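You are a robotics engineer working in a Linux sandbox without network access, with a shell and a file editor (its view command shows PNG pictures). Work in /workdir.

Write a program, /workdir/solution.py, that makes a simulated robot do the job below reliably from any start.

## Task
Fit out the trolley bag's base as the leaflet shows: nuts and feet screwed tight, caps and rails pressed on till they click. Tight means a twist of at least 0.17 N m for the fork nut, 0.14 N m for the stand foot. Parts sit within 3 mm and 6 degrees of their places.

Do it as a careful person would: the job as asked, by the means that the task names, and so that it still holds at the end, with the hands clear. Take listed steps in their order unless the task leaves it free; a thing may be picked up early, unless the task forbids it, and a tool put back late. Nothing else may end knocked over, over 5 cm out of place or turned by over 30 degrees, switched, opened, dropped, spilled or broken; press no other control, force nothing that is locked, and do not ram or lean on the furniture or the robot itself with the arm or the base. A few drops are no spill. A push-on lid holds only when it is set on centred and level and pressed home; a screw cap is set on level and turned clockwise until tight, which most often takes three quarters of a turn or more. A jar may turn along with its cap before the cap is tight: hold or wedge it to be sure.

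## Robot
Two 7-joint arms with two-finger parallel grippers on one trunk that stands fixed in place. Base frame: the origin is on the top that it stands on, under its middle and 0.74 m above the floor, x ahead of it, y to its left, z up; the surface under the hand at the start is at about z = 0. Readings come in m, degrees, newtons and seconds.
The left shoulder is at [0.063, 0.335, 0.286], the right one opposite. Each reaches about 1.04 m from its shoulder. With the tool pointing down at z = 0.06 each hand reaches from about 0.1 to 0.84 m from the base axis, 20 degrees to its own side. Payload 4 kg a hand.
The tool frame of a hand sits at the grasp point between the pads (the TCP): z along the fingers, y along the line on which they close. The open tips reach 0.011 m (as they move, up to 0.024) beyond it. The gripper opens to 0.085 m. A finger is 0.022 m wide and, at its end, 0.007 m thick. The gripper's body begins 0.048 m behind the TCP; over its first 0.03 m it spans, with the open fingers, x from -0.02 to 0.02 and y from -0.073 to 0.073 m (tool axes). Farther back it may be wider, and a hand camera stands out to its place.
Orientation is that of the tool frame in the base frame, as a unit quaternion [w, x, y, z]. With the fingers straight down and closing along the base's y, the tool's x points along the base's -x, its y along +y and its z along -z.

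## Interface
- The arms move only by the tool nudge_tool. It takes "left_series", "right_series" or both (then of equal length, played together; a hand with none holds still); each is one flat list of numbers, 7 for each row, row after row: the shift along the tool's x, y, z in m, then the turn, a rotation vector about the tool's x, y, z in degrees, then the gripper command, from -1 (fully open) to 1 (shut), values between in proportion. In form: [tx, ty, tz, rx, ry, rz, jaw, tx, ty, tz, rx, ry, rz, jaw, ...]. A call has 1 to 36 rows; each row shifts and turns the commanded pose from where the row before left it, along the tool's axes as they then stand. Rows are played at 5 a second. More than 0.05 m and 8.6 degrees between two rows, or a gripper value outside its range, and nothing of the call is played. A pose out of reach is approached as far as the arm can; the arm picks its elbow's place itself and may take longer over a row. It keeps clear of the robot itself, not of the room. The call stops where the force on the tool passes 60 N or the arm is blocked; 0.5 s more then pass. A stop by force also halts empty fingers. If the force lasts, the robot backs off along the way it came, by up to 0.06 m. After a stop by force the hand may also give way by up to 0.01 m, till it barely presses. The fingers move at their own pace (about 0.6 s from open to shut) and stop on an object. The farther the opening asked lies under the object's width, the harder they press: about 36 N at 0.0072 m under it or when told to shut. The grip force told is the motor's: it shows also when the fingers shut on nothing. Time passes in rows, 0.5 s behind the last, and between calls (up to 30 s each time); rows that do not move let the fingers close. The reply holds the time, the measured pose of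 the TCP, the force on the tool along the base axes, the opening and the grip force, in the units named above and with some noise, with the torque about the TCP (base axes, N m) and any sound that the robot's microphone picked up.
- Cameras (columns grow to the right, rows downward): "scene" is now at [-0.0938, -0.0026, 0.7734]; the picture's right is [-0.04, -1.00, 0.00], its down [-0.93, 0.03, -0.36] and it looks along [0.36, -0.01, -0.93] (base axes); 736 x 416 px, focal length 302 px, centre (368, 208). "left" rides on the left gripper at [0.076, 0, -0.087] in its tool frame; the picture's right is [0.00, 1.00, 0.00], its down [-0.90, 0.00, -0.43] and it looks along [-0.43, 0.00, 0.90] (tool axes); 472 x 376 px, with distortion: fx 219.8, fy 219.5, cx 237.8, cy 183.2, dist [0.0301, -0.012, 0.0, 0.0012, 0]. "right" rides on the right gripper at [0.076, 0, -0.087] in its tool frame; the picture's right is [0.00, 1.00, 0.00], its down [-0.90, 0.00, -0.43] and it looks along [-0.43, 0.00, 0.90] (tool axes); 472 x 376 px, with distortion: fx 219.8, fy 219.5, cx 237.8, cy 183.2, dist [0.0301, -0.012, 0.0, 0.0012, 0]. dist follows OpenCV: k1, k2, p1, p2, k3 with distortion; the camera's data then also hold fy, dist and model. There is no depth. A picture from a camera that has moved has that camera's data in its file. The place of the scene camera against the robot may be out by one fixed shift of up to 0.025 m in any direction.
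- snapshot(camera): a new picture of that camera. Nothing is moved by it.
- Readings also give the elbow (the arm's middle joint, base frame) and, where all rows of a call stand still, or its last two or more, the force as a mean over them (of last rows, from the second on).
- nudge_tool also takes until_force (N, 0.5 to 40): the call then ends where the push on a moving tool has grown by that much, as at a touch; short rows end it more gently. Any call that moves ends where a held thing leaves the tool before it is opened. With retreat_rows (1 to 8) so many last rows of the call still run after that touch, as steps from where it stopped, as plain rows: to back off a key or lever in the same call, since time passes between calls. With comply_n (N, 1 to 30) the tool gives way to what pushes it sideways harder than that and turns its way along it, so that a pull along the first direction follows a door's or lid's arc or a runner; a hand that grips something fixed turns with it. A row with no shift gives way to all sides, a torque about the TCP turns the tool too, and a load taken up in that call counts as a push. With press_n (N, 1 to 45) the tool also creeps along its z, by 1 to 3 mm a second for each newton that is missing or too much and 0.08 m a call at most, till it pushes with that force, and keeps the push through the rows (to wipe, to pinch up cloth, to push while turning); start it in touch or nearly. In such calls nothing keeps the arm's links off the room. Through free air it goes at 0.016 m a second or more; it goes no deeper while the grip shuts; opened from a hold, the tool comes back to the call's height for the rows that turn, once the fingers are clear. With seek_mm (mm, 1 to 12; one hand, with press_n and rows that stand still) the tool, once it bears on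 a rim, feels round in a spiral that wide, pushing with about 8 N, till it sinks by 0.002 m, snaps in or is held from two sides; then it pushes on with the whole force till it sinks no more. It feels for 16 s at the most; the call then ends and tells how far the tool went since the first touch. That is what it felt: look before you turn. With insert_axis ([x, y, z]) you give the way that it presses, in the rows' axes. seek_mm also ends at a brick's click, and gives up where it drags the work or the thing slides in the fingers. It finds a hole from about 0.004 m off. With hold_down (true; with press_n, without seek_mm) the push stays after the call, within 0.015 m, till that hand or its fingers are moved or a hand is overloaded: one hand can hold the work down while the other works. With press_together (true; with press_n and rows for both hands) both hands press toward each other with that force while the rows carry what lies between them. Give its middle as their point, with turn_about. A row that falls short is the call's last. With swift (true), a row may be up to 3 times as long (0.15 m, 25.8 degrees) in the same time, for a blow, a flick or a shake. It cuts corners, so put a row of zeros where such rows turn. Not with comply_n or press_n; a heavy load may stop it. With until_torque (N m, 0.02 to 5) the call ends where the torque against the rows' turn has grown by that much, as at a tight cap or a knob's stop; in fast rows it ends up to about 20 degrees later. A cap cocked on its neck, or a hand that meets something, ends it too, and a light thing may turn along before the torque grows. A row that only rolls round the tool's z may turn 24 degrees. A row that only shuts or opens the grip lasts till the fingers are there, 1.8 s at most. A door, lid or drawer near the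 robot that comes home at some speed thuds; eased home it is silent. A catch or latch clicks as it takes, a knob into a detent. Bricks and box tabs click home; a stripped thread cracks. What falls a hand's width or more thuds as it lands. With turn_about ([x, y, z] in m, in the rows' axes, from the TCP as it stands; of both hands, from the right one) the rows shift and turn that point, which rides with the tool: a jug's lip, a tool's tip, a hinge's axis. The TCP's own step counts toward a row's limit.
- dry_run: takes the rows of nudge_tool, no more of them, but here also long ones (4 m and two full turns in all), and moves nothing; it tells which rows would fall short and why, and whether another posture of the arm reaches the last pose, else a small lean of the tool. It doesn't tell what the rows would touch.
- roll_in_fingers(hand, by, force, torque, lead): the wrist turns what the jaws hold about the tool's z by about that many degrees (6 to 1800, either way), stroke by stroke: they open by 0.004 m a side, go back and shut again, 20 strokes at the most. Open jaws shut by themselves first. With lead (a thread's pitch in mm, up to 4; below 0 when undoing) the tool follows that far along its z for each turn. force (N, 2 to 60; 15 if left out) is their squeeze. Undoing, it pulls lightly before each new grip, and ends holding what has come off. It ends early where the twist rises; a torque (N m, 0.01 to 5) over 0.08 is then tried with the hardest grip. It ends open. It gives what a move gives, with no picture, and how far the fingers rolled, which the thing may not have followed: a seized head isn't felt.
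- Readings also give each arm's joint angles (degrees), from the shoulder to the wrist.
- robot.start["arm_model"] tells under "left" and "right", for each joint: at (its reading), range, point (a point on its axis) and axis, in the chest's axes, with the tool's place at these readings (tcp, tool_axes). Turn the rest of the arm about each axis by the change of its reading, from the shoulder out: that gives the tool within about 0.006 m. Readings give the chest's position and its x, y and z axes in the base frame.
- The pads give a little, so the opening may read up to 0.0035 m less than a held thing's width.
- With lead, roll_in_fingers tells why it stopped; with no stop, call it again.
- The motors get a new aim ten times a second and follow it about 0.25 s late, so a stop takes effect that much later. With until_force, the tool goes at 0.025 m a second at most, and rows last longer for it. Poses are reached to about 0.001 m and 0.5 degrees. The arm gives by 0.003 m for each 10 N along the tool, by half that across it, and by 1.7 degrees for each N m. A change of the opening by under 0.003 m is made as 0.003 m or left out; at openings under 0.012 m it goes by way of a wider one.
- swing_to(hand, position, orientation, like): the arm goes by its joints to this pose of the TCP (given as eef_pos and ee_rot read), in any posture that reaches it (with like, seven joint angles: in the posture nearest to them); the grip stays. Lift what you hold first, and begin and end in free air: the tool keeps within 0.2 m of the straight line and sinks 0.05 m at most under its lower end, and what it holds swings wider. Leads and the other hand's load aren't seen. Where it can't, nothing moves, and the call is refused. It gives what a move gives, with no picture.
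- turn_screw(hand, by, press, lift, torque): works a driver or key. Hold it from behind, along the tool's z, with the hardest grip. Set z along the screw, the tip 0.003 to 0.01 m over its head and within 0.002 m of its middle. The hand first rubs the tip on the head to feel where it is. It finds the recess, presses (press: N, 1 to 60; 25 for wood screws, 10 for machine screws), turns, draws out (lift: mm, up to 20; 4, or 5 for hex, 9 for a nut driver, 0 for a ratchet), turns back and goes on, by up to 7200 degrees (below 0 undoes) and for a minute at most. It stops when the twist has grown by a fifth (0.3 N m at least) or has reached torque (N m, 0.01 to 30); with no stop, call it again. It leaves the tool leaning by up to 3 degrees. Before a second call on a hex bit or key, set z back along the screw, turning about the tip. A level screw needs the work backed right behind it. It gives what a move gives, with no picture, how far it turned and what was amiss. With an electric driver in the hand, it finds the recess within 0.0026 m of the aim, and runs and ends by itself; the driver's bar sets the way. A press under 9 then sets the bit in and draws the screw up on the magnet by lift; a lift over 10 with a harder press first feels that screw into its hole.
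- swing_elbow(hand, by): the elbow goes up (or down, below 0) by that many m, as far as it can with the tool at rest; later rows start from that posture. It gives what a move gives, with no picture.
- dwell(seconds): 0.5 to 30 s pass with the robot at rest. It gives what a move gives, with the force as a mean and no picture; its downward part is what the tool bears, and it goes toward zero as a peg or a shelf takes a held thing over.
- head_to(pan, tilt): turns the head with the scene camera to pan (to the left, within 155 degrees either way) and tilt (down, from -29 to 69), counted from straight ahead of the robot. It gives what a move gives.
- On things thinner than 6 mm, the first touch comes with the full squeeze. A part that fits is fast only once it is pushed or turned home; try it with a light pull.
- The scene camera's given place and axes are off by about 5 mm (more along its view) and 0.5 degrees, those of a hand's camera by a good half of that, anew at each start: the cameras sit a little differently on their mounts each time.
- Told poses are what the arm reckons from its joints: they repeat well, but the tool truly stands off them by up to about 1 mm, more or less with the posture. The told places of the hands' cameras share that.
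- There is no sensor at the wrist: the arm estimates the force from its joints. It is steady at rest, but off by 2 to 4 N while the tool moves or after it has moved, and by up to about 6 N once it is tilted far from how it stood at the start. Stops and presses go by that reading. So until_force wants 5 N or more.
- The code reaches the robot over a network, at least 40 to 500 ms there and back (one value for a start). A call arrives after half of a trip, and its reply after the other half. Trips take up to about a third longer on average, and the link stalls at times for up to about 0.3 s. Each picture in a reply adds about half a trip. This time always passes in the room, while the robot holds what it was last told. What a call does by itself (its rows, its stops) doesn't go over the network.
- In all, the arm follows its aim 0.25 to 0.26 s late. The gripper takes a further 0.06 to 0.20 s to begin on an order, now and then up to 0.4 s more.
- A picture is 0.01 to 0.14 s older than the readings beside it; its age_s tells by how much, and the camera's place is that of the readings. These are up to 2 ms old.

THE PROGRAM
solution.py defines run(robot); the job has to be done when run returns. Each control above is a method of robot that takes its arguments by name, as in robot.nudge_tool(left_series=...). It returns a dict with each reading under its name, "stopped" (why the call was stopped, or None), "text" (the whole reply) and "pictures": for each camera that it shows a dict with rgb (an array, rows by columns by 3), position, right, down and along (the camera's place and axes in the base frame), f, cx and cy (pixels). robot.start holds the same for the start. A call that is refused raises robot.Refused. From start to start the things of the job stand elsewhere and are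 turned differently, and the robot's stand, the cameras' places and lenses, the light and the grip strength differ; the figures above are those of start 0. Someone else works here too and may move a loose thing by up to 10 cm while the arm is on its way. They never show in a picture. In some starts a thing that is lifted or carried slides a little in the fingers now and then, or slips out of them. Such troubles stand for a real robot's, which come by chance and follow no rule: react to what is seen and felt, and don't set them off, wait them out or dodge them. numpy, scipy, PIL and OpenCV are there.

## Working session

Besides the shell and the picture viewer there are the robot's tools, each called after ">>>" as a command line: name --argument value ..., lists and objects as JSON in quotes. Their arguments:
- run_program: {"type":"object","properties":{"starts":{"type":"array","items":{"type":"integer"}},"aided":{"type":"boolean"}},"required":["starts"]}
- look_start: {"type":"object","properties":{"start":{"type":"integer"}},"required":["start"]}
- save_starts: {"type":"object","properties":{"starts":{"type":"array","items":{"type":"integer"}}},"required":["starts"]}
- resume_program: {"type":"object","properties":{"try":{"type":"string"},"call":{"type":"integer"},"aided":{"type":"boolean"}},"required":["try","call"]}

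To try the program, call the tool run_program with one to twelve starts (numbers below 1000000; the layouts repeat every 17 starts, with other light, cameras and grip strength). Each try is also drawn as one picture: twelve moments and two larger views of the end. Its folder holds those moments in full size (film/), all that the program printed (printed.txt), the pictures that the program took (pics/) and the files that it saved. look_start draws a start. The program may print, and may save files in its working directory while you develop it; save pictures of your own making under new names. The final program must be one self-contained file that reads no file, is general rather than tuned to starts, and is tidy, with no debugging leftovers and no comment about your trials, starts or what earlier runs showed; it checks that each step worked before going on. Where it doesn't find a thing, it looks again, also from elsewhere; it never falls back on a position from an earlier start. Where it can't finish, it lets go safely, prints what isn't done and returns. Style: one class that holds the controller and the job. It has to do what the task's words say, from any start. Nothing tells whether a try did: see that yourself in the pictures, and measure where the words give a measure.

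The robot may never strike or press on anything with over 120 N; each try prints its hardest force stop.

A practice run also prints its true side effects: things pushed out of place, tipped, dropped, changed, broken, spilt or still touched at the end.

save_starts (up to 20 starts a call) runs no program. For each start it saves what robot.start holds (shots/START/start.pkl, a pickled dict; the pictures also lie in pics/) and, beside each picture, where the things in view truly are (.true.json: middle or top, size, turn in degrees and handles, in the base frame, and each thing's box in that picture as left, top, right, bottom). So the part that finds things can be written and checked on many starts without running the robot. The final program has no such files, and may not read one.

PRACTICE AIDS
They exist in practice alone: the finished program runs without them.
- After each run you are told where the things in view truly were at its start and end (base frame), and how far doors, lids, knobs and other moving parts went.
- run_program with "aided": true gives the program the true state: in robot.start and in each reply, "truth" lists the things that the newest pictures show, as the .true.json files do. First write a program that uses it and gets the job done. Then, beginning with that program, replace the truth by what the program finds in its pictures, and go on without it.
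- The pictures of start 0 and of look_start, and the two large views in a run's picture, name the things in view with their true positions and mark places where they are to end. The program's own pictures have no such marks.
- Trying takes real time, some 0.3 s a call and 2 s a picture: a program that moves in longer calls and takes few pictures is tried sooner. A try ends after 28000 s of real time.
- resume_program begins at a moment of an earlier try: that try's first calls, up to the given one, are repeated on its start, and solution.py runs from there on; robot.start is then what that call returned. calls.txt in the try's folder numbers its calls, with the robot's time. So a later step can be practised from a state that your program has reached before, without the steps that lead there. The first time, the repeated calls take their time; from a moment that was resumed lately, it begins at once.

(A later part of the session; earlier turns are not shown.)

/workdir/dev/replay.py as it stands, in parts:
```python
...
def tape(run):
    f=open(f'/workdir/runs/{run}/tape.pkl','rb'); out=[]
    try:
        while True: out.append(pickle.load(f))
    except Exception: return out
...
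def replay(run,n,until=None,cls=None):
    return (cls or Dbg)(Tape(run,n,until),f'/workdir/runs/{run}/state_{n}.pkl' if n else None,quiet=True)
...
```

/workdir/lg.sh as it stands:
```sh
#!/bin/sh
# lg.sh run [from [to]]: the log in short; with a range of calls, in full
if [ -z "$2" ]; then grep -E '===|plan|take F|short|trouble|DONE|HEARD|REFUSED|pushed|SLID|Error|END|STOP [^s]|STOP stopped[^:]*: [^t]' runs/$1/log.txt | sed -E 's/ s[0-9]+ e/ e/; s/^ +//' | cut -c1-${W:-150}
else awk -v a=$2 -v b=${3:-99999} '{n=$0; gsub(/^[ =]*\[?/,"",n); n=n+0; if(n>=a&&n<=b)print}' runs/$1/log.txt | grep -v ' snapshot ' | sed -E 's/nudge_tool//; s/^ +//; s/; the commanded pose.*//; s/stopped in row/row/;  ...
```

```bash
cd /workdir && cat src/j_fit.py
```

```text
    # ------------------------------------------------------------ taking and setting down

    def take(self, slot, plan):
        """Looks closely at the part and grips it; returns the plan as it then stands, or None if it came to nothing."""
        hand, near, wide = plan.pick.hand, plan.pick.tool @ shift(z=-APPROACH), max(0.05, plan.pick.opening)
        self.failures.append(plan.pick.tool)
        self.lift(hand)
        self.grip(hand, wide if self.hand_has_room(near, wide, self.obstacles(), 0.005) else plan.pick.opening)
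        views = [self.overlook(hand, near, plan.pick.joints)]
        self.study(views)
        plan = plan if plan.part in self.parts else self.plan(slot, plan)
        if not plan:
            return None
        near = plan.pick.tool @ shift(z=-APPROACH)
        if not self.hand_has_room(near, self.jaws[hand], self.obstacles(), MM):
            return None
        self.descend(hand, near)
        self.study(views + [self.look(hand)], closely=True)
        plan = self.plan(slot, plan)
        if not plan:
            return None
        self.slide(hand, plan.pick.tool @ shift(z=-APPROACH), opening=plan.pick.opening)
        if self.reach_in(hand, plan.pick.tool):
            missed = (inverse(self.aims[hand]) @ plan.pick.tool)[:3, 3] * (1, 0, 1)
            self.grip(hand, 0)
            if -0.0045 < self.width(hand) - plan.grasp.width < 0.003:
                self.parts.remove(plan.part)
                in_hand = pose_of(missed) @ inverse(plan.grasp.pose)
                self.held = Bag(kind=slot.kind, hand=hand, width=plan.grasp.width, in_hand=in_hand)
                self.lift(hand)
                self.failures.pop()
                return plan
        plan.part.grain = np.inf
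        self.let_go(hand, plan.pick.opening)
        return None

    def shove(self, push):
        """Pushes a part along the bench with the nearly shut fingers."""
        hand, near, middle = push.hand, push.tool @ shift(z=-APPROACH), middle_of(push.part)
        self.failures.append(push.tool)
        self.lift(hand)
        self.grip(hand, push.opening)
        self.study([self.overlook(hand, near, push.joints)])
        if push.part not in self.parts or np.linalg.norm(middle_of(push.part) - middle) > 0.005:
            return
        self.descend(hand, near)
        if self.reach_in(hand, push.tool, 0.004):
            self.feel(hand, moved(self.aims[hand], push.way * (SHOVE + 0.008)))
            self.slide(hand, moved(self.aims[hand], -push.way * 0.005))
        self.let_go(hand, push.opening)
        self.forget(push.part.kind)
        self.lift(hand)
        self.grip(hand, OPEN)
        self.study([self.look(hand)])

    def reach_in(self, hand, tool, within=0.0015):
        """Feels its way to the pose; returns whether it got there."""
        return any(self.feel(hand, tool) < within for _ in range(2))

    def let_go(self, hand, opening):
        """Opens the fingers and draws the hand back along them."""
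        self.held = None
        self.grip(hand, opening)
        self.slide(hand, self.aims[hand] @ shift(z=-APPROACH), 0.015)

    def grasp_held(self):
        return Bag(pose=inverse(self.held.in_hand), width=self.held.width)

    def set_down(self, rests):
        """Sets the held part down in a free place, on the first of the rests that allows it."""
        held, hand = self.held, self.held.hand
        self.lift(hand)
        for _ in range(3):
            for rest in rests:
                if stage := self.staging(held.kind, hand, self.grasp_held(), rest, start=self.joints(hand)):
                    break
            else:
                break
            self.failures.append(stage.tool)
            self.travel(hand, self.raised(hand, stage.tool), stage.joints)
            planned = held.in_hand
            self.sight_held(self.look(hand))
            distance, angle = apart(planned, held.in_hand)
            if distance < 4 * MM and angle < 8:
                self.descend(hand, moved(stage.tool, Z * 0.04))
                self.reach_in(hand, moved(stage.tool, -Z * 0.002), 0.004)
                return self.leave(rest, stage.opening)
        raise Stuck(f"there is no room to set down the {held.kind.name}")

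    def leave(self, rest, opening):
        """Lets go of the held part where it is."""
        held = self.held
        pose = settled(held.kind, rest, self.tool(held.hand) @ held.in_hand, self.pan)
        self.parts.append(Bag(kind=held.kind, pose=pose, rest=rest, cradle=None, share=1, grain=np.inf, visited=False,
                              laid=pose[:3, 2]))
        self.suspect(pose[:3, 3])
        self.let_go(held.hand, opening)

    # ------------------------------------------------------------ fitting

    def aim(self, slot, views):
        """The tool's pose that puts the held part into the slot, as these views show the slot."""
        held, pan = self.held, self.sight_pan(slot, views)
        tools = (levelled(pan) if slot.way[2] == 0 else pan) @ slot.pose @ held.kind.twins @ inverse(held.in_hand)
        tool = min(tools, key=lambda tool: apart(tool, self.tool(held.hand))[1])
        if (apart(tool, self.tool(held.hand))[1] > 15
                or not self.hand_has_room(tool, held.width, self.obstacles(), -1.5 * MM)):
            raise Stuck(f"the {held.kind.name} lies askew between the fingers")
        return tool

    def gauge(self, tool):
        """Touches the held part down on the pan, with the tool turned so, to learn how it lies between the fingers."""
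        held, hand = self.held, self.held.hand
        load = carry(held.in_hand, held.kind.skin)
        for place in sorted(carry(self.pan, GAUGE_PLACES), key=lambda place: np.linalg.norm(place - tool[:3, 3])):
            probe = pose_of(place - Z * (load @ tool[2, :3]).min(), tool[:3, :3])
            if (self.has_room(carry(probe, self.outline(hand)), self.things() + [(STUDS, self.pan)], 0.004)
                    and self.posture(hand, probe, held.width, self.joints(hand), 60)):
                break
        else:
            return
        self.descend(hand, moved(probe, Z * 0.01))
        if self.feel(hand, moved(probe, -Z * 0.005), 0.002) > MM:
            self.note_touchdown()
            self.sight_held(self.look(hand), grounded=True)
            self.note_touchdown()
        self.lift(hand)

    def note_touchdown(self):
        """Notes that the held part's lowest point is on the pan."""
        held, tool = self.held, self.tool(self.held.hand)
        pose = tool @ held.in_hand
        held.in_hand = inverse(tool) @ moved(pose, Z * (PAN_TOP - carry(pose, held.kind.shape.corners)[:, 2].min()))

    def line_up(self, slot, views):
        """Brings the held part before the slot and looks at both; returns the tool's pose for the part's place."""
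        hand, level = self.held.hand, slot.way[2] == 0
        if level:
            self.lift(hand)
            self.gauge(self.aim(slot, views))
        if level or len(views) == 1:
            self.descend(hand, moved(self.before(slot, self.aim(slot, views)), -self.way(slot) * 0.003))
        views[1:] = [self.look(hand)]
        if not level:
            self.sight_held(views[1], flips=LOOKALIKES.get(slot.kind, ()))
        return self.aim(slot, views)

    def varied(self, slot, aim, offset):
        """The aim with the held part's front moved aside. A pin, held by its head, tips rather than slides."""
        if slot.kind is PIN:
            return aim @ shift(y=offset[1]) @ turn(Y, math.degrees(offset[0] / np.ptp(PIN.skin[:, 2])))
        return moved(aim, offset @ [np.cross(aim[:3, 1], self.way(slot)), aim[:3, 1]])

    def mount(self, slot):
        """Brings the held part into the slot, trying round about where it doesn't go in at once, and makes it fast."""
        hand = self.held.hand
        place = self.placing(slot, hand, self.grasp_held(), self.joints(hand), lean_limit=3)
        if not place:
            raise Stuck(f"the {slot.kind.name} can't be brought to its place as it is held")
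        self.failures.append(place.tool)
        views = [self.overlook(hand, self.before(slot, place.tool), place.joints)]
        if not self.sight_held(views[0], flips=LOOKALIKES.get(slot.kind, ())):
            raise Stuck(f"the {slot.kind.name} isn't made out between the fingers")
        spiral = SPIRAL * STRIDES.get(slot.kind, (0.8, 0.8))
        for offsets in spiral[:, None] if slot.kind is AXLE_CAP else (spiral[:4], spiral):
            aim = self.line_up(slot, views)
            self.log("aim", aim[:3, 3] * 1000)  #D
            for offset in offsets:
                goal = self.varied(slot, aim, offset)
                self.slide(hand, self.before(slot, goal), 0.01)
                if self.drive_home(slot, hand, goal, views):
                    self.failures.pop()
                    return self.finish(slot, hand, place.opening)
                self.slide(hand, self.before(slot, goal), 0.01)
            if slot.kind is AXLE_CAP:
                self.push_pin_back(slot, hand, aim)
        raise Stuck(f"the {slot.kind.name} doesn't go into its place")

    def drive_home(self, slot, hand, goal, views):
        """Pushes the held part in along its way; returns whether it has caught on."""
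        clicks = self.clicks
        short = self.feel(hand, moved(goal, self.way(slot) * 0.002), 0.003) - 0.002
        self.log("short", short)  #D
        if short > slot.caught:
            return False
        if slot.kind is NUT and self.held and short < 0.004:
            self.held.in_hand = turned_over(NUT, self.held.in_hand, 180)
            raise Stuck("the fork nut is upside down and finds no thread")
        if slot.kind in (RAIL, HANDLE_CAP):
            for force in (13, 19, 27):
                if self.clicks == clicks:
                    self.press(hand, force)
            return self.clicks > clicks
        if slot.kind is AXLE_CAP:
            pin = slot.hosts[0]
            pushed_out = self.standoff(pin, self.sight_pan(pin, views), [self.look(hand)])
            self.log("pushed", pushed_out)  #D
            pin.done = pushed_out is not None and pushed_out < 0.0058
            return pin.done
        return True

    def push_pin_back(self, slot, hand, goal):
        """Pushes the axle pin, which the held cap has driven out, home again with the cap's back."""
        outside = moved(goal, self.way(slot) * 0.098)
        if not (self.has_room(carry(outside, self.outline(hand)), self.obstacles(), 0.004)
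                and self.posture(hand, outside, self.held.width, self.joints(hand), 60)):
            raise Stuck("the axle cap has driven the pin out")
        self.lift(hand)
        self.descend(hand, outside)
        self.feel(hand, moved(goal, self.way(slot) * 0.065), 0.004)
        self.slide(hand, outside)
        slot.hosts[0].done = True

    def screw(self, slot, hand):
        """Turns the part till it is tight; returns whether it got so. A leaning hand only starts the thread."""
        self.held = None
        for angle in [1080] * 5 if lean_of(self.aims[hand]) < 2.5 else [270]:
            reply = self.call("roll_in_fingers", hand=hand, by=angle, force=15, torque=TIGHT[slot.kind], lead=1.0)
            self.aims[hand] = self.tool(hand)
            if reply["stopped"]:
                return "twist" in reply["stopped"]
        return False

    def come_to(self, slot, accesses):
        """Takes the best access to a mounted part as far as a close look; returns it, the pan's pose and the views."""
        accesses = [access for access in accesses if access]
        if not accesses:
            raise Stuck(f"no hand gets at the {slot.kind.name}")
        access = min(accesses, key=lambda access: access.cost + 3 * (other_hand(access.hand) not in self.parked))
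        hand, on_pan = access.hand, inverse(self.pan) @ access.tool
        self.failures.append(access.tool)
        self.lift(hand)
        self.grip(hand, access.opening)
        views = [self.overlook(hand, access.tool @ shift(z=-APPROACH), access.joints)]
        self.descend(hand, self.sight_pan(slot, views) @ on_pan @ shift(z=-APPROACH))
        views.append(self.look(hand))
        pan = self.sight_pan(slot, views)
        access.tool = pan @ on_pan
        return access, pan, views

    def squeeze(self, slot):
        """Snaps the axle cap on by pinching it against the pin's head; the opening tells whether it is on."""
        axle = self.pan @ shift(0.062, slot.side * 0.106, 0.035)
        options = [(abs(pitch) / 8, axle @ pointing_down(yaw, pitch) @ shift(z=-0.01))
                   for yaw in (0, 180) for pitch in (0, 20, -20)]
        access, _, _ = self.come_to(slot, [self.access(hand, options, 0.078, self.obstacles(), start=self.joints(hand))
                                           for hand in HANDS])
        hand, clicks = access.hand, self.clicks
        self.slide(hand, access.tool @ shift(z=-APPROACH))
        if self.reach_in(hand, access.tool):
            for opening in (0.072, 0.061, 0.055):
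                if self.clicks == clicks:
                    self.grip(hand, opening)
        span = self.width(hand)
        slot.done = self.clicks > clicks or abs(span - 0.0688) < 0.001
        self.log("confirm", span, slot.done)  #D
        self.let_go(hand, OPEN)
        if span < 0.066:
            self.miss(slot, [self.look(hand)])

    def finish(self, slot, hand, opening):
        """Makes the part fast where it needs more than a push, lets go and sees that it sits in its place."""
        slot.filled = True
        fast = slot.kind not in TIGHT or self.screw(slot, hand)
        slot.idle_runs += not fast
        self.let_go(hand, opening)
        if slot.kind is AXLE_CAP:
            self.squeeze(slot)
        else:
            self.confirm(slot, hand, fast)

    def confirm(self, slot, hand, fast):
        """Looks whether the part sits in its slot."""
        views = [self.look(hand)]
        gap = self.standoff(slot, self.sight_pan(slot, views), views)
        self.log("confirm", gap, fast)  #D
        slot.done = fast and gap is not None and gap < 0.004
        if gap is None:
            self.miss(slot, views)

    def miss(self, slot, views):
        """Notes that the slot's part isn't in it after all, and looks for it."""
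        slot.filled = slot.done = False
        self.suspect(carry(self.pan, slot.pose[:3, 3]))
        self.study(views)

    def pull_off(self, slot, hand, in_hand):
        """Tries the gripped part with a light pull, and keeps it in the hand if it comes."""
        slot.idle_runs = 0
        if self.feel(hand, self.before(slot, self.aims[hand])) < 0.003:
            slot.filled = False
            self.held = Bag(kind=slot.kind, hand=hand, width=self.width(hand), in_hand=in_hand)
            raise Stuck(f"the {slot.kind.name} finds no thread")

    def refit(self, slot):
        """Takes hold of a part that is in its slot but not fast, and drives it home, or pulls it off if it spins."""
        if slot.kind is AXLE_CAP:
            return self.squeeze(slot)
        grasps = [grasp for grasp in slot.kind.grasps if grasp.cost == 0]
        access, pan, views = self.come_to(slot, [self.placing(slot, hand, grasp, self.joints(hand))
                                                 for hand in HANDS for grasp in grasps])
        hand, gap = access.hand, self.standoff(slot, pan, views)
        if gap is None:
            return self.miss(slot, views)
        tool = moved(access.tool, -self.way(slot) * gap)
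        self.slide(hand, tool @ shift(z=-APPROACH))
        if self.reach_in(hand, tool):
            self.grip(hand, 0)
            if slot.idle_runs > 1 and self.width(hand) > 0.01:
                self.pull_off(slot, hand, inverse(access.tool) @ pan @ slot.pose)
            if self.drive_home(slot, hand, access.tool, views) or gap < MM:
                return self.finish(slot, hand, access.opening)
        self.let_go(hand, access.opening)

    # ------------------------------------------------------------ the job

    def attempt(self, slot):
        """Takes the next step towards getting this slot done."""
        if slot.filled:
            return self.refit(slot)
        self.search(slot.kind, 5 * (slot.tries % 4 == 0))
        plan = self.plan(slot)
        if not plan:
            known = [part for part in self.parts if part.kind is slot.kind]
            if slot.tries > 1 and (push := next(filter(None, map(self.plan_shove, known)), None)):
                return self.shove(push)
            self.forget(slot.kind)
            raise Stuck(f"no {slot.kind.name} can be taken" if known else f"no {slot.kind.name} is to be found")
        plan = self.take(slot, plan)
        if plan and plan.rest is None:
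            self.mount(slot)
        elif plan:
            self.set_down([plan.rest])

    def make_safe(self):
        """Sets down what is held and draws the hands back from the work."""
        with contextlib.suppress(Stuck):
            if self.held:
                self.set_down(self.held.kind.rests)
        with contextlib.suppress(Stuck):
            if held := self.held:
                tool = self.tool(held.hand)
                self.feel(held.hand, moved(tool, -Z * carry(tool, self.outline(held.hand))[:, 2].min()))
                self.leave(held.kind.rests[0], min(OPEN, held.width + 0.012))
        for hand in HANDS:
            with contextlib.suppress(Stuck):
                if not self.held and self.tool(hand)[2, 3] < TRAVEL_HEIGHT:
                    self.let_go(hand, min(OPEN, self.width(hand) + 0.008))

    def next_slot(self):
        return next((slot for slot in self.slots if not slot.done), None)

    def run(self):
        try:
            self.survey()
            while slot := self.next_slot():
                if self.bumps >= MAX_BUMPS:
                    raise Stuck("the arms keep meeting something that the cameras don't show")
                if slot.tries >= MAX_TRIES:
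                    raise Stuck(f"the {slot.kind.name} isn't fitted after {MAX_TRIES} tries")
                slot.tries += 1
                try:
                    self.attempt(slot)
                except (Stuck, ValueError, cv2.error) as trouble:
                    self.log("trouble", trouble if isinstance(trouble, Stuck) else "Error " + traceback.format_exc())  #D
                    print(f"Setback at the {slot.kind.name}: {trouble}.")
                    self.make_safe()
        except Stuck as trouble:
            print(f"Stopped: {trouble}.")
        for hand in HANDS:
            with contextlib.suppress(Stuck):
                self.park(hand)
        for slot in self.slots:
            if not slot.done:
                side = "" if slot.kind.count == 1 else " on the left" if slot.side > 0 else " on the right"
                print(f"Not done: the {slot.kind.name}{side}.")
        if all(slot.done for slot in self.slots):
            print("All parts are fitted.")
```

```bash
cd /workdir && cat dev/w6.py; echo ------; cat dev/replay.py; echo -----; cat bench.sh; ls; ls tries 2>/dev/null | tail -30
```

```text
exec(open('/workdir/dev/replay.py').read())
run='029_start135'; T=tape(run); ims=[]
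f=replay(run,47); P=[p for p in f.parts if p.kind is FORK][0]; print(desc(P), P.pose.round(3), carry(inverse(f.pan),carry(P.pose,FORK.skin.mean(0)))*1000)
f.parts.remove(P)
V={n:view_at(f,run,n,T=T) for n in (52,55,59,89)}
for ns in ((52,),(55,),(52,55),(59,),(89,)):
    pl=mid(P); views,others=f.showing([V[n] for n in ns],pl+0.01*np.array([0*X,X,-X,Y,-Y]))
    print(ns,len(views))
    if not views: continue
    fits=best_first(identify(views,pl,f.pan,others,KINDS,0.016))[:4]
    old=examine(FORK,P.pose,views,f.pan,others,P.rest,slack=.005); free=examine(FORK,P.pose,views,f.pan,others,None,slack=.005)
    for fit in fits+[old,free]:
        print('  ',fit.kind.name,mm(mid(fit)),'z%.2f'%fit.pose[2,2],'s%.0f e%.2f cover%.0f area%.0f'%(fit.score,fit.share,fit.cover,fit.area),plausible(fit))
    if len(ns)==1: ims+= [overlay(views[0],[(FORK.shape,free.pose)],size=380,pad=25), overlay(views[0],[(fits[0].kind.shape,fits[0].pose)],size=380,pad=25,frame=[(FORK.shape,free.pose)])]
tile(ims,4)
------
"""exec this: f=replay(run, n) gives a Dbg at state n whose robot answers from the tape."""
import sys,pickle,glob,json,os
src=''.join(open(f).read() for f in sorted(glob.glob('/workdir/src/[a-y]_*.py')))+open('/workdir/dev/dbg.py').read()
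exec(compile(src,'core','exec'))
from PIL import Image
def tape(run):
    f=open(f'/workdir/runs/{run}/tape.pkl','rb'); out=[]
    try:
        while True: out.append(pickle.load(f))
    except Exception: return out
class End(Exception): pass
class Tape:
    class Refused(Exception): pass
    def __init__(s,run,n,until=None):
        s.t=[e for e in tape(run) if e[0]>n or (e[0]==n and isinstance(e[3],str))]; s.until=until
        s.start={} if n else pickle.load(open(f'/workdir/runs/{run}/start.pkl','rb'))
    def __getattr__(s,name):
        def go(**k):
            if not s.t: raise End('tape ends')
            n,nm,kk,r=s.t.pop(0)
            if s.until and n>s.until: raise End(n)
            if nm!=name: raise End(f'diverged at {n}: {name} against {nm}')
            if isinstance(r,str): raise s.Refused(r)
            return {**r,'pictures':{c:{**p,'rgb':cv2.imdecode(p['rgb'],-1)} for c,p in r['pictures'].items()}}
        return go
def replay(run,n,until=None,cls=None):
    return (cls or Dbg)(Tape(run,n,until),f'/workdir/runs/{run}/state_{n}.pkl' if n else None,quiet=True)
def states(run): return sorted(int(f.split('_')[-1][:-4]) for f in glob.glob(f'/workdir/runs/{run}/state_*.pkl'))
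def view_at(f,run,n,look=True,T=None):
    """The picture of call n as f would take it, with the readings of that moment."""
    T=T or tape(run)
    for m,nm,k,r in T:
        if m<n and not isinstance(r,str): f.state.update(r)
        if m==n and not isinstance(r,str):
            old=f.robot; f.robot=Tape.__new__(Tape); f.robot.t=[(m,nm,k,r)]; f.robot.until=None; f.n=n-1
            v=(f.look if look else f.shoot)(k['camera']); f.robot=old; v.rgb=v.image.astype(np.uint8); return v
def overlay(v,items,scale=4,pad=12,size=None,gamma=0.7,others=(),frame=None):
    E=[seen_edges(s,p,v,others) for s,p in items]
    allp=np.vstack([project(v,carry(p,s.corners)) for s,p in (frame or items)])
    lo=np.maximum(allp.min(0)-pad,0).astype(int); hi=np.minimum(allp.max(0)+pad,v.image.shape[1::-1]).astype(int)
    if size: scale=size/max(hi-lo)
    crop=(255*(v.image[lo[1]:hi[1],lo[0]:hi[0]]/255.)**gamma).astype(np.uint8)
    im=cv2.resize(crop,None,fx=scale,fy=scale,interpolation=cv2.INTER_CUBIC)
    for k,e in enumerate(E):
        for q,o in zip(e.pixels,e.outline):
            a=(q-lo+0.5)*scale-0.5
            cv2.circle(im,tuple(np.round(a).astype(int)),1,[(0,255,0),(0,255,255),(255,255,0),(255,0,255)][k%4],-1)
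    return im
def tile(ims,cols,out='/workdir/v/a.png'):
    w=max(i.shape[1] for i in ims);h=max(i.shape[0] for i in ims)
    M=np.zeros((h*((len(ims)+cols-1)//cols),w*cols,3),np.uint8)
    for k,i in enumerate(ims): M[(k//cols)*h:(k//cols)*h+i.shape[0],(k%cols)*w:(k%cols)*w+i.shape[1]]=i
    Image.fromarray(M).save(out)
-----
#!/bin/sh
export OMP_NUM_THREADS=1 OPENBLAS_NUM_THREADS=1
D=${D:-data/a.pkl,data/b.pkl}
python3 dev/q3.py $D data/f0.pkl 0/2 $1 & python3 dev/q3.py $D data/f1.pkl 1/2 $1; wait; python3 dev/q4.py $2 | tr -d "'"
__pycache__
bad.py
bench.sh
data
dev
ed.py
final_025.py
final_026.py
lay.py
lg.sh
mk.sh
mont.py
ms.py
pics
res.sh
runs
shots
solution.py
src
src_020
src_021
src_022
src_023
src_024
src_026
start0
tab.py
tb.py
ts.py
v
```

```bash
cd /workdir && export OMP_NUM_THREADS=1 OPENBLAS_NUM_THREADS=1 && time python3 dev/w6.py; cat src/e_kit.py
```

```text
wheel fork[453 344  32]z1.00 s4062 e0.66 g1.5 [[-0.07  1.   -0.    0.45]
 [-1.   -0.07 -0.    0.34]
 [-0.    0.    1.    0.01]
 [ 0.    0.    0.    1.  ]] [212.62 262.13 -13.42]
52 t0 snapshot {'camera': 'left'}
55 t0 snapshot {'camera': 'left'}
59 t0 snapshot {'camera': 'left'}
89 t0 snapshot {'camera': 'left'}
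(52,) 1
   wheel fork [463.1 341.6  13.3] z-0.40 s1944 e0.42 cover2417 area2690 True
   stand foot [446.6 357.6  26.2] z0.03 s1847 e0.55 cover1825 area1862 True
   stand foot [446.1 359.3  20.3] z-0.06 s1668 e0.60 cover1733 area1887 True
   wheel fork [462.6 339.1  24.7] z-0.31 s1605 e0.31 cover2144 area2652 False
   wheel fork [451.7 343.6  32.7] z1.00 s3629 e0.69 cover2564 area2732 True
   wheel fork [451.6 343.6  32.9] z1.00 s3606 e0.69 cover2542 area2757 True
(55,) 0
(52, 55) 1
   wheel fork [463.1 341.6  13.3] z-0.40 s1944 e0.42 cover2417 area2690 True
   stand foot [446.6 357.6  26.2] z0.03 s1847 e0.55 cover1825 area1862 True
   stand foot [446.1 359.3  20.3] z-0.06 s1668 e0.60 cover1733 area1887 True
   wheel fork [462.6 339.1  24.7] z-0.31 s1605 e0.31 cover2144 area2652 False
   wheel fork [451.7 343.6  32.7] z1.00 s3629 e0.69 cover2564 area2732 True
   wheel fork [451.6 343.6  32.9] z1.00 s3606 e0.69 cover2542 area2757 True
(59,) 1
   stand foot [453.6 329.8  23.6] z-0.05 s2046 e0.37 cover2441 area2530 True
   stand foot [456.  332.2  23.8] z-0.08 s1801 e0.34 cover2243 area2331 False
   stand foot [448.6 346.3  24.2] z-0.05 s1710 e0.26 cover2428 area2529 False
   wheel fork [452.5 340.9  21.4] z-0.76 s1687 e0.24 cover2828 area3097 False
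   wheel fork [452.  343.3  32.1] z1.00 s5354 e0.69 cover3865 area4059 True
   wheel fork [452.  343.3  32.2] z1.00 s5356 e0.69 cover3865 area4058 True
(89,) 1
   wheel fork [451.3 342.9  32.7] z1.00 s6444 e0.80 cover4207 area4501 True
   wheel fork [450.8 342.2  11.5] z-0.79 s2716 e0.44 cover3248 area3668 True
   wheel fork [452.4 342.8  20.6] z-0.70 s2327 e0.33 cover3078 area3578 False
   wheel fork [446.3 343.1  18.5] z0.53 s2270 e0.43 cover2740 area3338 True
   wheel fork [451.3 342.9  32.7] z1.00 s6445 e0.80 cover4207 area4501 True
   wheel fork [451.4 342.9  32.8] z1.00 s6444 e0.80 cover4205 area4511 True
# ---------------------------------------------------------------- the kit, in mm

def make_kind(name, colours, pieces, rings, rests, pinches, twins=(), round_=False, count=2, crease=50):
    """A kind of part. Rests are the directions in it that may point down; the first is that of its place.

    A pinch is a cost, a closing direction, the point between the pads, the width there, and how far the tips may pass
    that point, best first. Twins are turns that leave the part as it was; a round part also keeps under any spin.
    """
    grasps = []
    for cost, closing, point, width, depths in pinches:
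        leans = [0] if round_ and closing[2] else np.arange(0, 360, 7.5)
        for (lesser, depth), lean in itertools.product(enumerate(depths), leans):
            along = turn(closing, lean)[:3, :3] @ (-X if closing[2] else -Z)
            rolls_out = round_ and not closing[2] and depth < 2 and abs(along[2]) < 0.4
            for side in (1,) if round_ else (1, -1):
                axes = np.c_[np.cross(side * closing, along), side * closing, along]
                pose = pose_of(np.array(point) * MM + along * (depth * MM - tip_reach(width * MM)), axes)
                grasps.append(Bag(pose=pose, width=width * MM, cost=cost + 0.6 * lesser + 8 * rolls_out))
    spins = [turn(Z, angle) for angle in (range(0, 360, 15) if round_ else (0,))]
    return Bag(name=name, colours=colours, shape=make_shape(pieces, rings, crease=crease), skin=skin(pieces, 4),
               rests=unit(rests), grasps=grasps, round=round_, count=count,
               twins=np.array([twin @ spin for twin in (np.eye(4), *twins) for spin in spins]))


def on_both_sides(*pieces, axis=1):
    return [piece * np.where(np.arange(3) == axis, side, 1) for piece in pieces for side in (1, -1)]


FORK = make_kind(
    "wheel fork", "grey",
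    pieces=[box(-47, 47, -19, 19, 0, 5), *on_both_sides(box(6, 40, 11.6, 19, 5, 47)),
            box(6, 9, -11.6, 11.6, 5, 9.3), box(37, 40, -11.6, 11.6, 5, 9.3)],
    rings=[ring((-33, 0, 5), Z, 3.6), ring((23, 0, 5), Z, 4.6), ring((-33, 0, 0), -Z, 3.6), ring((23, 0, 0), -Z, 4.6),
           *(ring((23, side * y, 35.6), side * facing * Y, 4.5)
             for y, facing in ((19, 1), (11.6, -1)) for side in (1, -1))],
    rests=[-Z, Y, -Y, Z, (0.99, 0, 0.15), (-0.62, 0, 0.78)],
    pinches=[(0, Y, (23, 0, 30), 38, (10, 2)), (1, X, (23, 15.3, 32), 34, (8, 2)), (1, X, (23, -15.3, 32), 34, (8, 2)),
             (5, Z, (23, 0, 23.5), 47, (2,)), (6, Y, (0, 0, 2.5), 38, (8,))])
NUT = make_kind(
    "fork nut", "shiny", round_=True,
    pieces=[lathe([(12.5, -4), (12.5, 8)]), lathe([(7.5, -8), (7.5, -4)])],
    rings=[ring((0, 0, side * 8), side * Z, 2.8) for side in (1, -1)],
    rests=[-Z, X, Z, (0.75, 0, -0.66)],
    pinches=[(0, Y, (0, 0, 2), 25, (6, 3, 0)), (3, Y, (0, 0, -4), 25, (3,)), (3, Y, (0, 0, 8), 25, (3,)),
             (5, Z, (0, 0, 0), 16, (4, 0, -3))])
WHEEL = make_kind(
    "wheel", "dark", round_=True, twins=[turn(X, 180)],
    pieces=[lathe([(23, -10.5), (27, -7.2), (28, 0), (27, 7.2), (23, 10.5)], sides=40)],
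    rings=[ring((0, 0, side * 10.5), side * Z, radius) for side in (1, -1) for radius in (4.2, 19.2)],
    rests=[X, -Z],
    pinches=[(0, Z, (0, 0, 0), 21, (-15,)), (1, Y, (0, 0, 0), 56, (4,))])
PIN = make_kind(
    "axle pin", "shiny", round_=True,
    pieces=[lathe([(7, -14), (7.8, -13), (7.8, 0)]), lathe([(3.95, 0), (3.95, 47.3), (2.4, 48.8)], sides=20)],
    rings=[],
    rests=[X, (0.996, 0, 0.09), -Z],
    pinches=[(0, Y, (0, 0, -13.5), 16, (5, 3)), (4, Y, (0, 0, 16), 8, (3,)), (5, Z, (0, 0, 17.4), 63, (3,))])
AXLE_CAP = make_kind(
    "axle cap", "yellow", round_=True,
    pieces=[lathe([(9, 0), (8.8, 15.8)])],
    rings=[ring((0, 0, 0), -Z, 4.2), band(10.5, 8.9)],
    rests=[X, -Z, Z],
    pinches=[(0, Y, (0, 0, 14), 18, (2.7,)), (1, Y, (0, 0, 8), 18, (4, 0)), (5, Z, (0, 0, 8), 16, (4, 0, -3))])
FOOT = make_kind(
    "stand foot", "grey", round_=True,
    pieces=[lathe([(17, 0), (14, 62)])],
    rings=[ring((0, 0, 0), -Z, 3), band(56, 14.3)],
    rests=[-Z, (1, 0, 0.048), Z],
    pinches=[(0, Y, (0, 0, 40), 31, (12, 5)), (1, Y, (0, 0, 24), 32, (6,)), (5, Z, (0, 0, 31), 62, (6, 0))])
RAIL = make_kind(
    "skid rail", "dark", twins=[turn(Z, 180)], crease=30,
    pieces=[np.vstack([box(-46, 46, -9, 9, 0, 8.4), box(-35.8, 35.8, -8.6, 8.6, 17, 17)])],
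    rings=[ring((side * 35, 0, 0), -Z, 3.2) for side in (1, -1)],
    rests=[-Z, Y, Z],
    pinches=[(0, Y, (0, 0, 8.5), 18, (5, 2, -1, -4)), (1, Y, (15, 0, 8.5), 18, (4,)), (2, Z, (0, 0, 8.5), 17, (-4,))])
HANDLE = make_kind(
    "grab handle", "dark", twins=[turn(Z, 180)], count=1,
    pieces=[box(-60, 60, -11, 11, 0, 5), rounded_box(33, 9.6, 2, [(1, 23.5), (0, 24.5), (0, 32), (1.6, 33.7)]),
            *on_both_sides(box(25, 33, -8.3, 8.3, 5, 23.5), axis=0)],
    rings=[ring((side * 48, 0, z), facing * Z, 3.6) for side in (1, -1) for z, facing in ((5, 1), (0, -1))],
    rests=[-Z, (0, 1, 0.04), Z],
    pinches=[(0, Y, (0, 0, 28), 19.6, (10, 5)), (1, X, (0, 0, 24), 66, (6, 2)), (5, Z, (0, 0, 17), 34, (3,)),
             (6, Z, (20, 0, 17), 34, (3,)), (6, Y, (0, 0, 2.5), 22, (4,))])
HANDLE_CAP = make_kind(
    "handle cap", "shiny", round_=True,
    pieces=[lathe([(8.4, 0), (8.3, 13.9)])],
    rings=[ring((0, 0, 0), -Z, 3), band(9.7, 8.4)],
    rests=[-Z, X, Z],
    pinches=[(0, Y, (0, 0, 7), 17, (4.5, 2.5)), (1, Y, (0, 0, 9), 17, (1.5, 0)), (3, Y, (0, 0, 1), 17, (3,)),
             (3, Y, (0, 0, 13), 17, (3,)), (5, Z, (0, 0, 7), 14, (4, 0, -3))])
KINDS = (FORK, NUT, WHEEL, PIN, AXLE_CAP, FOOT, RAIL, HANDLE, HANDLE_CAP)
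# Turns about a part's x after which it looks much the same.
LOOKALIKES = {NUT: (180,), FOOT: (180,), RAIL: (90, 180, 270)}

# The pan's frame lies in the middle of its top, with x towards the leaflet; the bench is given in that frame.
PAN_TOP, BOARD_TOP = 37 * MM, 8.8 * MM
PAN = make_shape([rounded_box(95, 140, 16, [(0, -28), (0, -3), (0.9, -0.9), (3, 0)])], spacing=5)
STUDS = make_shape([lathe([(3, 0), (3, height - 0.8), (2.2, height)], x, side * y, 16) for side in (1, -1)
                    for x, y, height in ((-66, 108, 11), (-66, 48, 14), (-2, 42, 7.3), (68, 42, 7.3), (6, 108, 21))])
FITTED_PAN = make_shape(PAN.pieces + STUDS.pieces, spacing=3)
BOARD = make_shape([box(-116, 212, -380, 380, -37, -28.2)], spacing=10)
TABLE = make_shape([box(-900, 900, -1500, 1500, -300, -37)], spacing=1000)
HOLDERS = make_shape(on_both_sides(box(-106, -55, 100, 151, -28, -8), box(55, 106, 100, 151, -28, -8),
                                   box(-34, -12, 303, 317, -28, -18), box(24, 37, 269, 301, -28, -13),
                                   box(145, 151, 152, 178, -28, -22), box(179, 185, 152, 178, -28, -22),
                                   box(58, 66, 104, 112, 0, 5)), spacing=10)
LETTERING = make_shape([box(-35, -25, -28, 28, 0, 0.1), box(-112, -99, 273, 368, -28.2, -28.1)], spacing=100)
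# Room that is left to the leaflet, the wall and whatever else stands round the work.
BACKDROP = make_shape([np.vstack([box(231, 500, -285, 285, -37, -37), box(383, 500, -285, 285, 245, 245)]),
                       box(410, 500, -1200, 1200, -37, 1000), box(208, 500, -1200, -408, -37, 75),
                       box(-130, 130, -1200, -640, -37, 30), box(100, 500, 700, 1200, -37, 150)], spacing=100)
WORK_AREA = box(-340, 400, -620, 620, 0, 0)
# How a part lies if it is in its cradle on the board.
CRADLES = [(kind, shift(x * MM, side * y * MM, z * MM) @ turn(X, side * 90)) for side in (1, -1)
           for kind, x, y, z in ((WHEEL, 165, 165, 0), (PIN, 30.5, 305, -10.2), (AXLE_CAP, -23, 318, -11))]
# Flat places on the pan and the board: for setting a part down, and for touching a held one down.
SPARE_PLACES = MM * np.array([(x, 0, 0) for x in (33, -20, 62, 150)] + [
    (x, side * y, 0) for side in (1, -1)
    for x, y in ((180, 70), (-85, 215), (20, 215), (130, 250), (165, 350), (90, 350), (-70, 350))])
GAUGE_PLACES = MM * np.array([(33, y, 0) for y in (-35, 0, 35)] + [(-25, y, 0) for y in (-15, 15)])

# The leaflet's steps: the part, its place on the left, how far out along its way it is still free, how near it must
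# come to have caught on, and the part that it goes on.
STEPS = ((FORK, (39, 108, 0), 24, 2.8, None),
         (NUT, (6, 108, 14), 18, 11, FORK),
         (WHEEL, (62, 108, 35), 43, 4, FORK),
         (PIN, (62, 127, 35), 53, 4, WHEEL),
         (AXLE_CAP, (62, 88.5, 35), 15, 4, PIN),
         (FOOT, (-66, 108, 0), 14, 7.5, None),
         (RAIL, (33, 42, 0), 10, 5.5, None),
         (HANDLE, (-66, 0, 0), 17, 3, None),
         (HANDLE_CAP, (-66, 48, 6), 11, 10, HANDLE))


def make_slots():
    """The places of all parts in the leaflet's order. A slot is filled once its part is in it, and done once fast."""
    slots = []
    for kind, (x, y, z), free, caught, host in STEPS:
        for side in (1, -1)[:kind.count]:
            spin = turn(X, side * 90) if kind in (WHEEL, PIN, AXLE_CAP) else turn(Z, 90 * (kind is HANDLE))
            hosts = [slot for slot in slots if slot.kind is host and (slot.side == side or host.count == 1)]
            slots.append(Bag(kind=kind, side=side, pose=shift(x * MM, side * y * MM, z * MM) @ spin,
                             way={PIN: -side * Y, AXLE_CAP: side * Y}.get(kind, -Z), free=free * MM, caught=caught * MM,
                             hosts=hosts + (hosts[0].hosts if hosts else []),
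                             filled=False, done=False, tries=0, idle_runs=0))
    return slots


@functools.lru_cache(4)
def assembly(slots, pan=True):
    """The parts in these slots as one shape, with or without the pan."""
    pieces = [carry(slot.pose, piece) for slot in slots for piece in slot.kind.shape.pieces]
    return make_shape(FITTED_PAN.pieces + pieces, spacing=3) if pan else make_shape(pieces)


real	0m4.318s
user	0m4.249s
sys	0m0.052s
```

```bash
cd /workdir && W=170 ./lg.sh 029_start124 470 505
```

```text
470 t1414   r[224.1  18.2 148.6] l1 y-0 w35.6 F[ 0 -2 -1]
471 t1415   r[224.2  18.3 148.6] l1 y0 w49.5 F[ 0 -2 -1]
472 t1417 swing_to  r[243.  213.2 145.7] l0 y-10 w49.5 F[ 0 -1 -1] dq41 off1
474 t1419   r[291.9 203.7 146.7] l0 y-10 w49.5 F[-1 -1 -1]
475 t1420   r[291.9 203.7  89.2] l0 y-10 w49.5 F[ 0 -2 -1]
[476] again right handle cap[292 204  16]z1.00 s1249 e0.74 g0.9 cost2.2 lean0 w17 open33 rest None
477 t1422   r[291.8 204.4  90.7] l1 y-8 w32.7 F[ 0 -1 -1]
478 t1425  {'until_force': 6} r[292.5 204.   35.7] l1 y-8 w32.7 F[ 0 -1  0]
479 t1426   r[292.4 204.   35.6] l1 y-8 w16.8 F[-1 -1  0]
480 t1428   r[291.5 204.  152.8] l0 y-8 w16.8 F[ 0 -1 -1] H[-0.9  0.5 -0.1]t0
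[480] take True
481 t1429   r[291.3 204.1 181.7] l1 y-8 w16.8 F[ 0 -2 -1] H[-1.   0.7 -0.2]t0
482 t1432 swing_to  r[274.7  69.3 182. ] l0 y-0 w16.8 F[ 0 -1  0] dq29 off3 H[-0.3  0.3  0.1]t0
483 t1433   r[275.   69.1 151.7] l0 y-0 w16.8 F[ 0 -1  0] H[-1.1  0.  -0.2]t0
[484]   held share [0.62 0.61] 94.8560
[484]   held [-0.   0.1 -0. ] [ 0.02 -0.06  0.  ] true-est [-0.1 -1.1  0.2] yaw98.0 tilt0
[484]   pan share 0.8438 787.1918
[484]   pan [290.6  20.6  36.8] [ 0.08  0.04 -0.17]
485 t1435   r[224.4  68.1 151.6] l0 y-0 w16.8 F[0 0 0] H[-0.2 -0.5 -0.3]t0
486 t1436   r[224.7  68.2  83.5] l0 y-0 w16.8 F[ 0 -1 -1] H[-0.2  0.2 -0.4]t0
[487]   held share [0.63 0.62] 94.9132
[487]   held [-0.   0.1 -0.2] [ 0.01 -0.08 -0.  ] true-est [ 0.1 -0.3  0.2] yaw98.0 tilt0
[487]   pan share 0.8011 1486.2899
[487]   pan [290.5  20.5  37. ] [ 0.05  0.04 -0.15]
[487] aim [224.47  68.58  69.72]
488 t1438   r[224.6  68.8  80.3] l0 y-0 w16.8 F[ 0 -1 -1] H[-0.8  0.2 -0.4]t0
489 t1440  {'until_force': 6} r[224.3  69.3  71.1] l0 y-0 w16.8 F[-1 -2  1] H[-0.4 -0.5 -0.6]t0 STOP row 5: touch
[489] short 0.0014
490 t1442  {'press_n': 13} r[224.1  69.5  70.1] l0 y-0 w16.8 F[-2 -5 14] H[-0.6 -0.3  0.4]t0 HEARD: SNAP
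491 t1443   r[224.1  69.5  70. ] l0 y-0 w32.7 F[ 0 -1 -1]
492 t1444   r[224.3  69.3 118.3] l0 y-0 w32.7 F[ 0 -1 -1]
[493]   pan share 0.8003 839.3881
[493]   pan [290.2  20.1  37.1] [ 0.03 -0.01 -0.08]
[493]   standoff [0.72 0.77 0.79 0.51 0.31 0.35 0.36 0.4 ] 70.1370
[493] confirm 0.0002 True
[493] DONE handle cap L true-est [-0.2  0.8  0.1] yaw99.0 tilt0
=== [493] t1444 cpu87 handle cap R try 1
[493] plan left handle cap[ 184 -327   16]z1.00 s1318 e0.72 g1.0 cost6.5 lean0 w17 open33 rest None
494 t1448   l[270.1 579.8 329.6] l0 y30 w50.2 F[-1  0  0]
495 t1449   r[224.   68.6 148.9] l0 y0 w32.7 F[ 0 -1  0]
496 t1455 swing_to  r[ 269.9 -579.7  329.8] l0 y150 w32.7 F[ 0 -1 -1] dq107 off9
497 t1462 swing_to  l[ 183.5 -327.7  145.9] l1 y-37 w50.2 F[-2  2 -1] dq122 off1
499 t1468 swing_to  l[269.8 579.8 330.5] l0 y30 w50.2 F[-2  0  0] dq122 off8
[500] trouble the pan isn't where it was
=== [500] t1468 cpu88 handle cap R try 2
502 t1471   l[269.9 579.8 330.4] l0 y30 w85.1 F[-2  0  0]
503 t1475 swing_to  l[100.2 492.6 175.1] l35 y-0 w85.1 F[-3  2  1] dq66 off3
505 t1477   r[ 269.8 -579.9  329.7] l0 y150 w85.1 F[ 0  0 -1]
```

```bash
cd /workdir && cat > dev/x1.py <<'EOF'
exec(open('/workdir/dev/replay.py').read())
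run='029_start124'; T=tape(run)
for n,nm,k,r in T:
    if 480<=n<=530 and not isinstance(r,str):
        tr=r.get('truth')
        if tr:
            out=[]
            for t in tr:
                nme=t.get('name') or ''
                if any(w in nme for w in ('pan','board','base','jig')): out.append((nme, np.round(np.array(t.get('middle') or t.get('top'))*1000).tolist(), t.get('turn')))
            print(n,nm,round(r['time_s']),out)
EOF
python3 dev/x1.py 2>&1 | head -60; tail -30 runs/029_start124/printed.txt; W=170 ./lg.sh 029_start124 505 560
```

```text
480 nudge_tool 1428 []
481 nudge_tool 1429 []
482 swing_to 1432 []
483 nudge_tool 1433 []
Traceback (most recent call last):
  File "/workdir/dev/x1.py", line 11, in <module>
    print(n,nm,round(r['time_s']),out)
                     ~^^^^^^^^^^
KeyError: 'time_s'
+++++++++++++++++ 1568
505 t1477   r[ 269.8 -579.9  329.7] l0 y150 w85.1 F[ 0  0 -1]
506 t1481 swing_to  l[270.6 580.1 330.8] l0 y30 w85.1 F[-3  1  0] dq66 off2
507 t1486 swing_to  r[  80.7 -452.   175.2] l35 y-180 w85.1 F[ 0 -2 -1] dq67 off0
[508] plan right handle cap[ 124 -474   16]z1.00 s760 e0.57 g0.9 cost5.9 lean23 w17 open33 rest [-0. -0. -1.]
509 t1490   r[  80.8 -452.2  175.3] l35 y-180 w50.5 F[ 0 -2 -1]
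510 t1492 swing_to  r[ 108.4 -530.   147.7] l23 y-136 w50.5 F[ 0 -1  1] dq21 off2
512 t1493   r[ 144.1 -495.   147.6] l23 y-136 w50.5 F[ 1 -2  0]
513 t1495   r[ 143.9 -495.3   87.3] l23 y-136 w50.5 F[ 1 -2  0]
[514] again right handle cap[ 125 -474   16]z1.00 s1171 e0.75 g0.9 cost7.3 lean23 w17 open33 rest [-0. -0. -1.]
515 t1498   r[ 145.2 -496.    89.9] l23 y-136 w33.3 F[ 0 -2  0]
516 t1501  {'until_force': 6} r[ 131.  -479.8   39.1] l23 y-136 w33.3 F[ 1 -3  0]
517 t1502   r[ 130.9 -479.8   38.9] l23 y-136 w16.8 F[ 0 -2  0]
518 t1504   r[ 130.6 -479.8  154.6] l23 y-136 w16.8 F[-1 -1 -1] H[-0.9  0.1 -0.3]t0
[518] take True
519 t1505   r[ 130.4 -480.   185.4] l23 y-136 w16.8 F[ 0 -2 -1] H[-0.6 -0.1  0.4]t0
520 t1509 swing_to  r[ 427.6 -222.3  184.4] l23 y-153 w16.8 F[ 0 -2  0] dq60 off1 H[ 0.6 -0.  -0.1]t0
521 t1510   r[ 428.5 -222.5  155.3] l23 y-153 w16.8 F[ 0 -2  0] H[ 0.5 -0.2 -0.1]t0
[522]   held share [0.68 0.6 ] 87.5507
[522]   SLID [ 0.3  0.  -0.5] [ 0.    3.94 -0.  ] true-est [-239.6  131.7  -82.4] yaw96.0 tilt0
523 t1511   r[ 428.3 -222.4  155.6] l22 y-153 w16.8 F[ 0 -2  0] H[-177.3  154.2  162.1]t0
524 t1513   r[ 427.7 -223.    78.8] l23 y-153 w16.8 F[ 1 -2  0] H[-206.5  153.2   91.7]t0
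525 t1516  {'until_force': 6} r[ 428.4 -223.1   39.1] l23 y-153 w16.8 F[ 0 -2  0] H[-222.1  153.7   55.2]t0 STOP row 9: touch
526 t1517   r[ 428.3 -223.1   39.1] l23 y-153 w32.7 F[ 0 -2  0]
527 t1518   r[ 437.7 -242.4   89.8] l22 y-153 w32.7 F[-1 -2  0]
=== [527] t1518 cpu93 handle cap R try 3
[527] plan left handle cap[ 425 -215   16]z1.00 s0 e1.00 ginf cost2.7 lean0 w17 open33 rest None
528 t1520   l[270.4 580.2 330.5] l0 y30 w50.2 F[-3  1  0]
529 t1521   r[ 437.1 -242.3  151. ] l23 y-153 w32.7 F[-1 -2 -1]
530 t1524 swing_to  r[ 269.8 -580.5  329.9] l0 y150 w32.7 F[ 0 -2 -1] dq44 off5
531 t1530 swing_to  l[ 440.1 -168.1  146. ] l0 y-108 w50.2 F[-2  2 -1] dq104 off1
533 t1532   l[ 424.3 -215.2  145.7] l0 y-108 w50.2 F[-2  1  0]
534 t1533   l[ 424.3 -215.6   90.9] l0 y-108 w50.2 F[-2  1  0]
[535]   - handle cap[ 425 -215   16]z1.00 s469 e0.74 ginf
[535]   + handle cap[ 425 -215   15]z1.00 s942 e0.64 g0.8 true-est [-239.5  132.1   35. ] yaw96.0 tilt0
[535] again left handle cap[ 425 -215   15]z1.00 s942 e0.64 g0.8 cost2.2 lean0 w17 open33 rest None
536 t1535   l[ 424.2 -215.3   90.4] l0 y-106 w33.3 F[-2  1  0]
537 t1538  {'until_force': 6} l[ 424.3 -215.2   34.7] l0 y-106 w33.3 F[-3  2  0]
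538 t1540   l[ 424.4 -215.3   34.9] l0 y-106 w16.8 F[-3  2  0]
539 t1541   l[ 424.4 -214.7  152.3] l0 y-106 w16.8 F[-2  1 -2] H[-267.1  -58.7   81.7]t0
[539] take True
540 t1542   l[ 424.7 -214.9  182.1] l0 y-106 w16.8 F[-3  2 -2] H[-267.6  -59.2  111.3]t0
541 t1546 swing_to  l[ 230.1 -182.   182.2] l0 y177 w16.8 F[ 0  1 -1] dq61 off2 H[-96.5  50.4 112.2]t0
542 t1548   l[ 229.9 -181.6  151.8] l0 y177 w16.8 F[-1  1  1] H[-96.1  50.3  81.8]t0
[543]   held share [0.76 0.75] 92.5499
[543]   held [-0.   0.  -0.5] [-0.   -0.11 -0.  ] true-est [-44.9  98.6 -82.3] yaw96.0 tilt0
[543]   pan share 0.8416 773.6318
[543]   pan [ 248.6 -134.7   36.9] [-0.04  0.05 -3.22]
544 t1549   l[ 180.3 -179.   151.7] l0 y177 w16.8 F[-1  1  0] H[-96.4   0.5  82. ]t0
545 t1551   l[ 179.6 -178.8   83.8] l0 y177 w16.8 F[-3  2  0] H[-96.   -0.   14.2]t0
[546]   held share [0.71 0.62] 92.4155
[546]   SLID [ 0.5 -0.1 -0.1] [-0.01  4.13  0.  ] true-est [  5.4  95.8 -14.4] yaw96.0 tilt0
[546]   pan share 0.8296 1486.1326
[546]   pan [ 248.6 -134.8   36.8] [-0.02  0.11 -3.2 ]
[546] aim [ 179.95 -180.37   69.27]
547 t1552   l[ 180.4 -180.7   80.4] l4 y177 w16.8 F[-2  2  0] H[-95.4   0.8  17.8]t0
548 t1555  {'until_force': 6} l[ 179.8 -181.2   70.7] l4 y177 w16.8 F[-2  3  1] H[-96.5   0.1   8.5]t0 STOP row 5: touch
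[548] short 0.0014
549 t1556  {'press_n': 13} l[ 179.5 -180.8   69.2] l4 y177 w16.8 F[-3  5 13] H[-96.5  -0.    6. ]t0 HEARD: SNAP
550 t1558   l[ 179.5 -180.7   69.1] l4 y177 w32.7 F[-2  2  0]
551 t1560   l[ 179.3 -184.3  117.2] l4 y177 w32.7 F[-2  1 -1]
[552]   pan share 0.8495 865.6330
[552]   pan [ 248.7 -134.9   36.8] [-0.02  0.09 -3.15]
[552]   standoff [0.73 0.75 0.59 0.42 0.39 0.38 0.45 0.44] 70.0501
[552] confirm 0.0001 True
[552] DONE handle cap R true-est [ 4.9 96.2  0.1] yaw96.0 tilt0
553 t1561   l[ 180.3 -183.6  149.7] l4 y177 w32.7 F[-2  1 -1]
554 t1568 swing_to  l[270.  580.  329.9] l0 y30 w32.7 F[-2  2  0] dq116 off12
[554] END cpu 96.1938
```

```bash
cd /workdir && ls runs/029_start124 | grep -v state_ | head -20; cat > dev/x1.py <<'EOF'
exec(open('/workdir/dev/replay.py').read())
run='029_start124'; T=tape(run)
first=True
for n,nm,k,r in T:
    if 490<=n<=505 and not isinstance(r,str):
        tr=r.get('truth')
        if tr:
            if first: print(tr[0]); first=False
            print(n,nm,[(t['name'][:14],np.round(np.array(t.get('middle') or t.get('top'))*1000).astype(int).tolist()) for t in tr])
EOF
python3 dev/x1.py 2>&1 | cut -c1-900 | head -60
```

```text
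calls.txt
film
film.png
log.txt
pics
printed.txt
solution.py
start.pkl
tape.pkl
{'name': 'grab handle', 'centre': [0.224, 0.02, 0.054], 'size': [0.12, 0.022, 0.034], 'yaw': 90.0, 'tilt': 0, 'foot_top_z': [0.037, 0.071]}
Traceback (most recent call last):
  File "/workdir/dev/x1.py", line 9, in <module>
    print(n,nm,[(t['name'][:14],np.round(np.array(t.get('middle') or t.get('top'))*1000).astype(int).tolist()) for t in tr])
                                         ~~~~~~~~~~~~~~~~~~~~~~~~~~~~~~~~~~~~~~~~~^~~~~
TypeError: unsupported operand type(s) for *: 'NoneType' and 'int'
```

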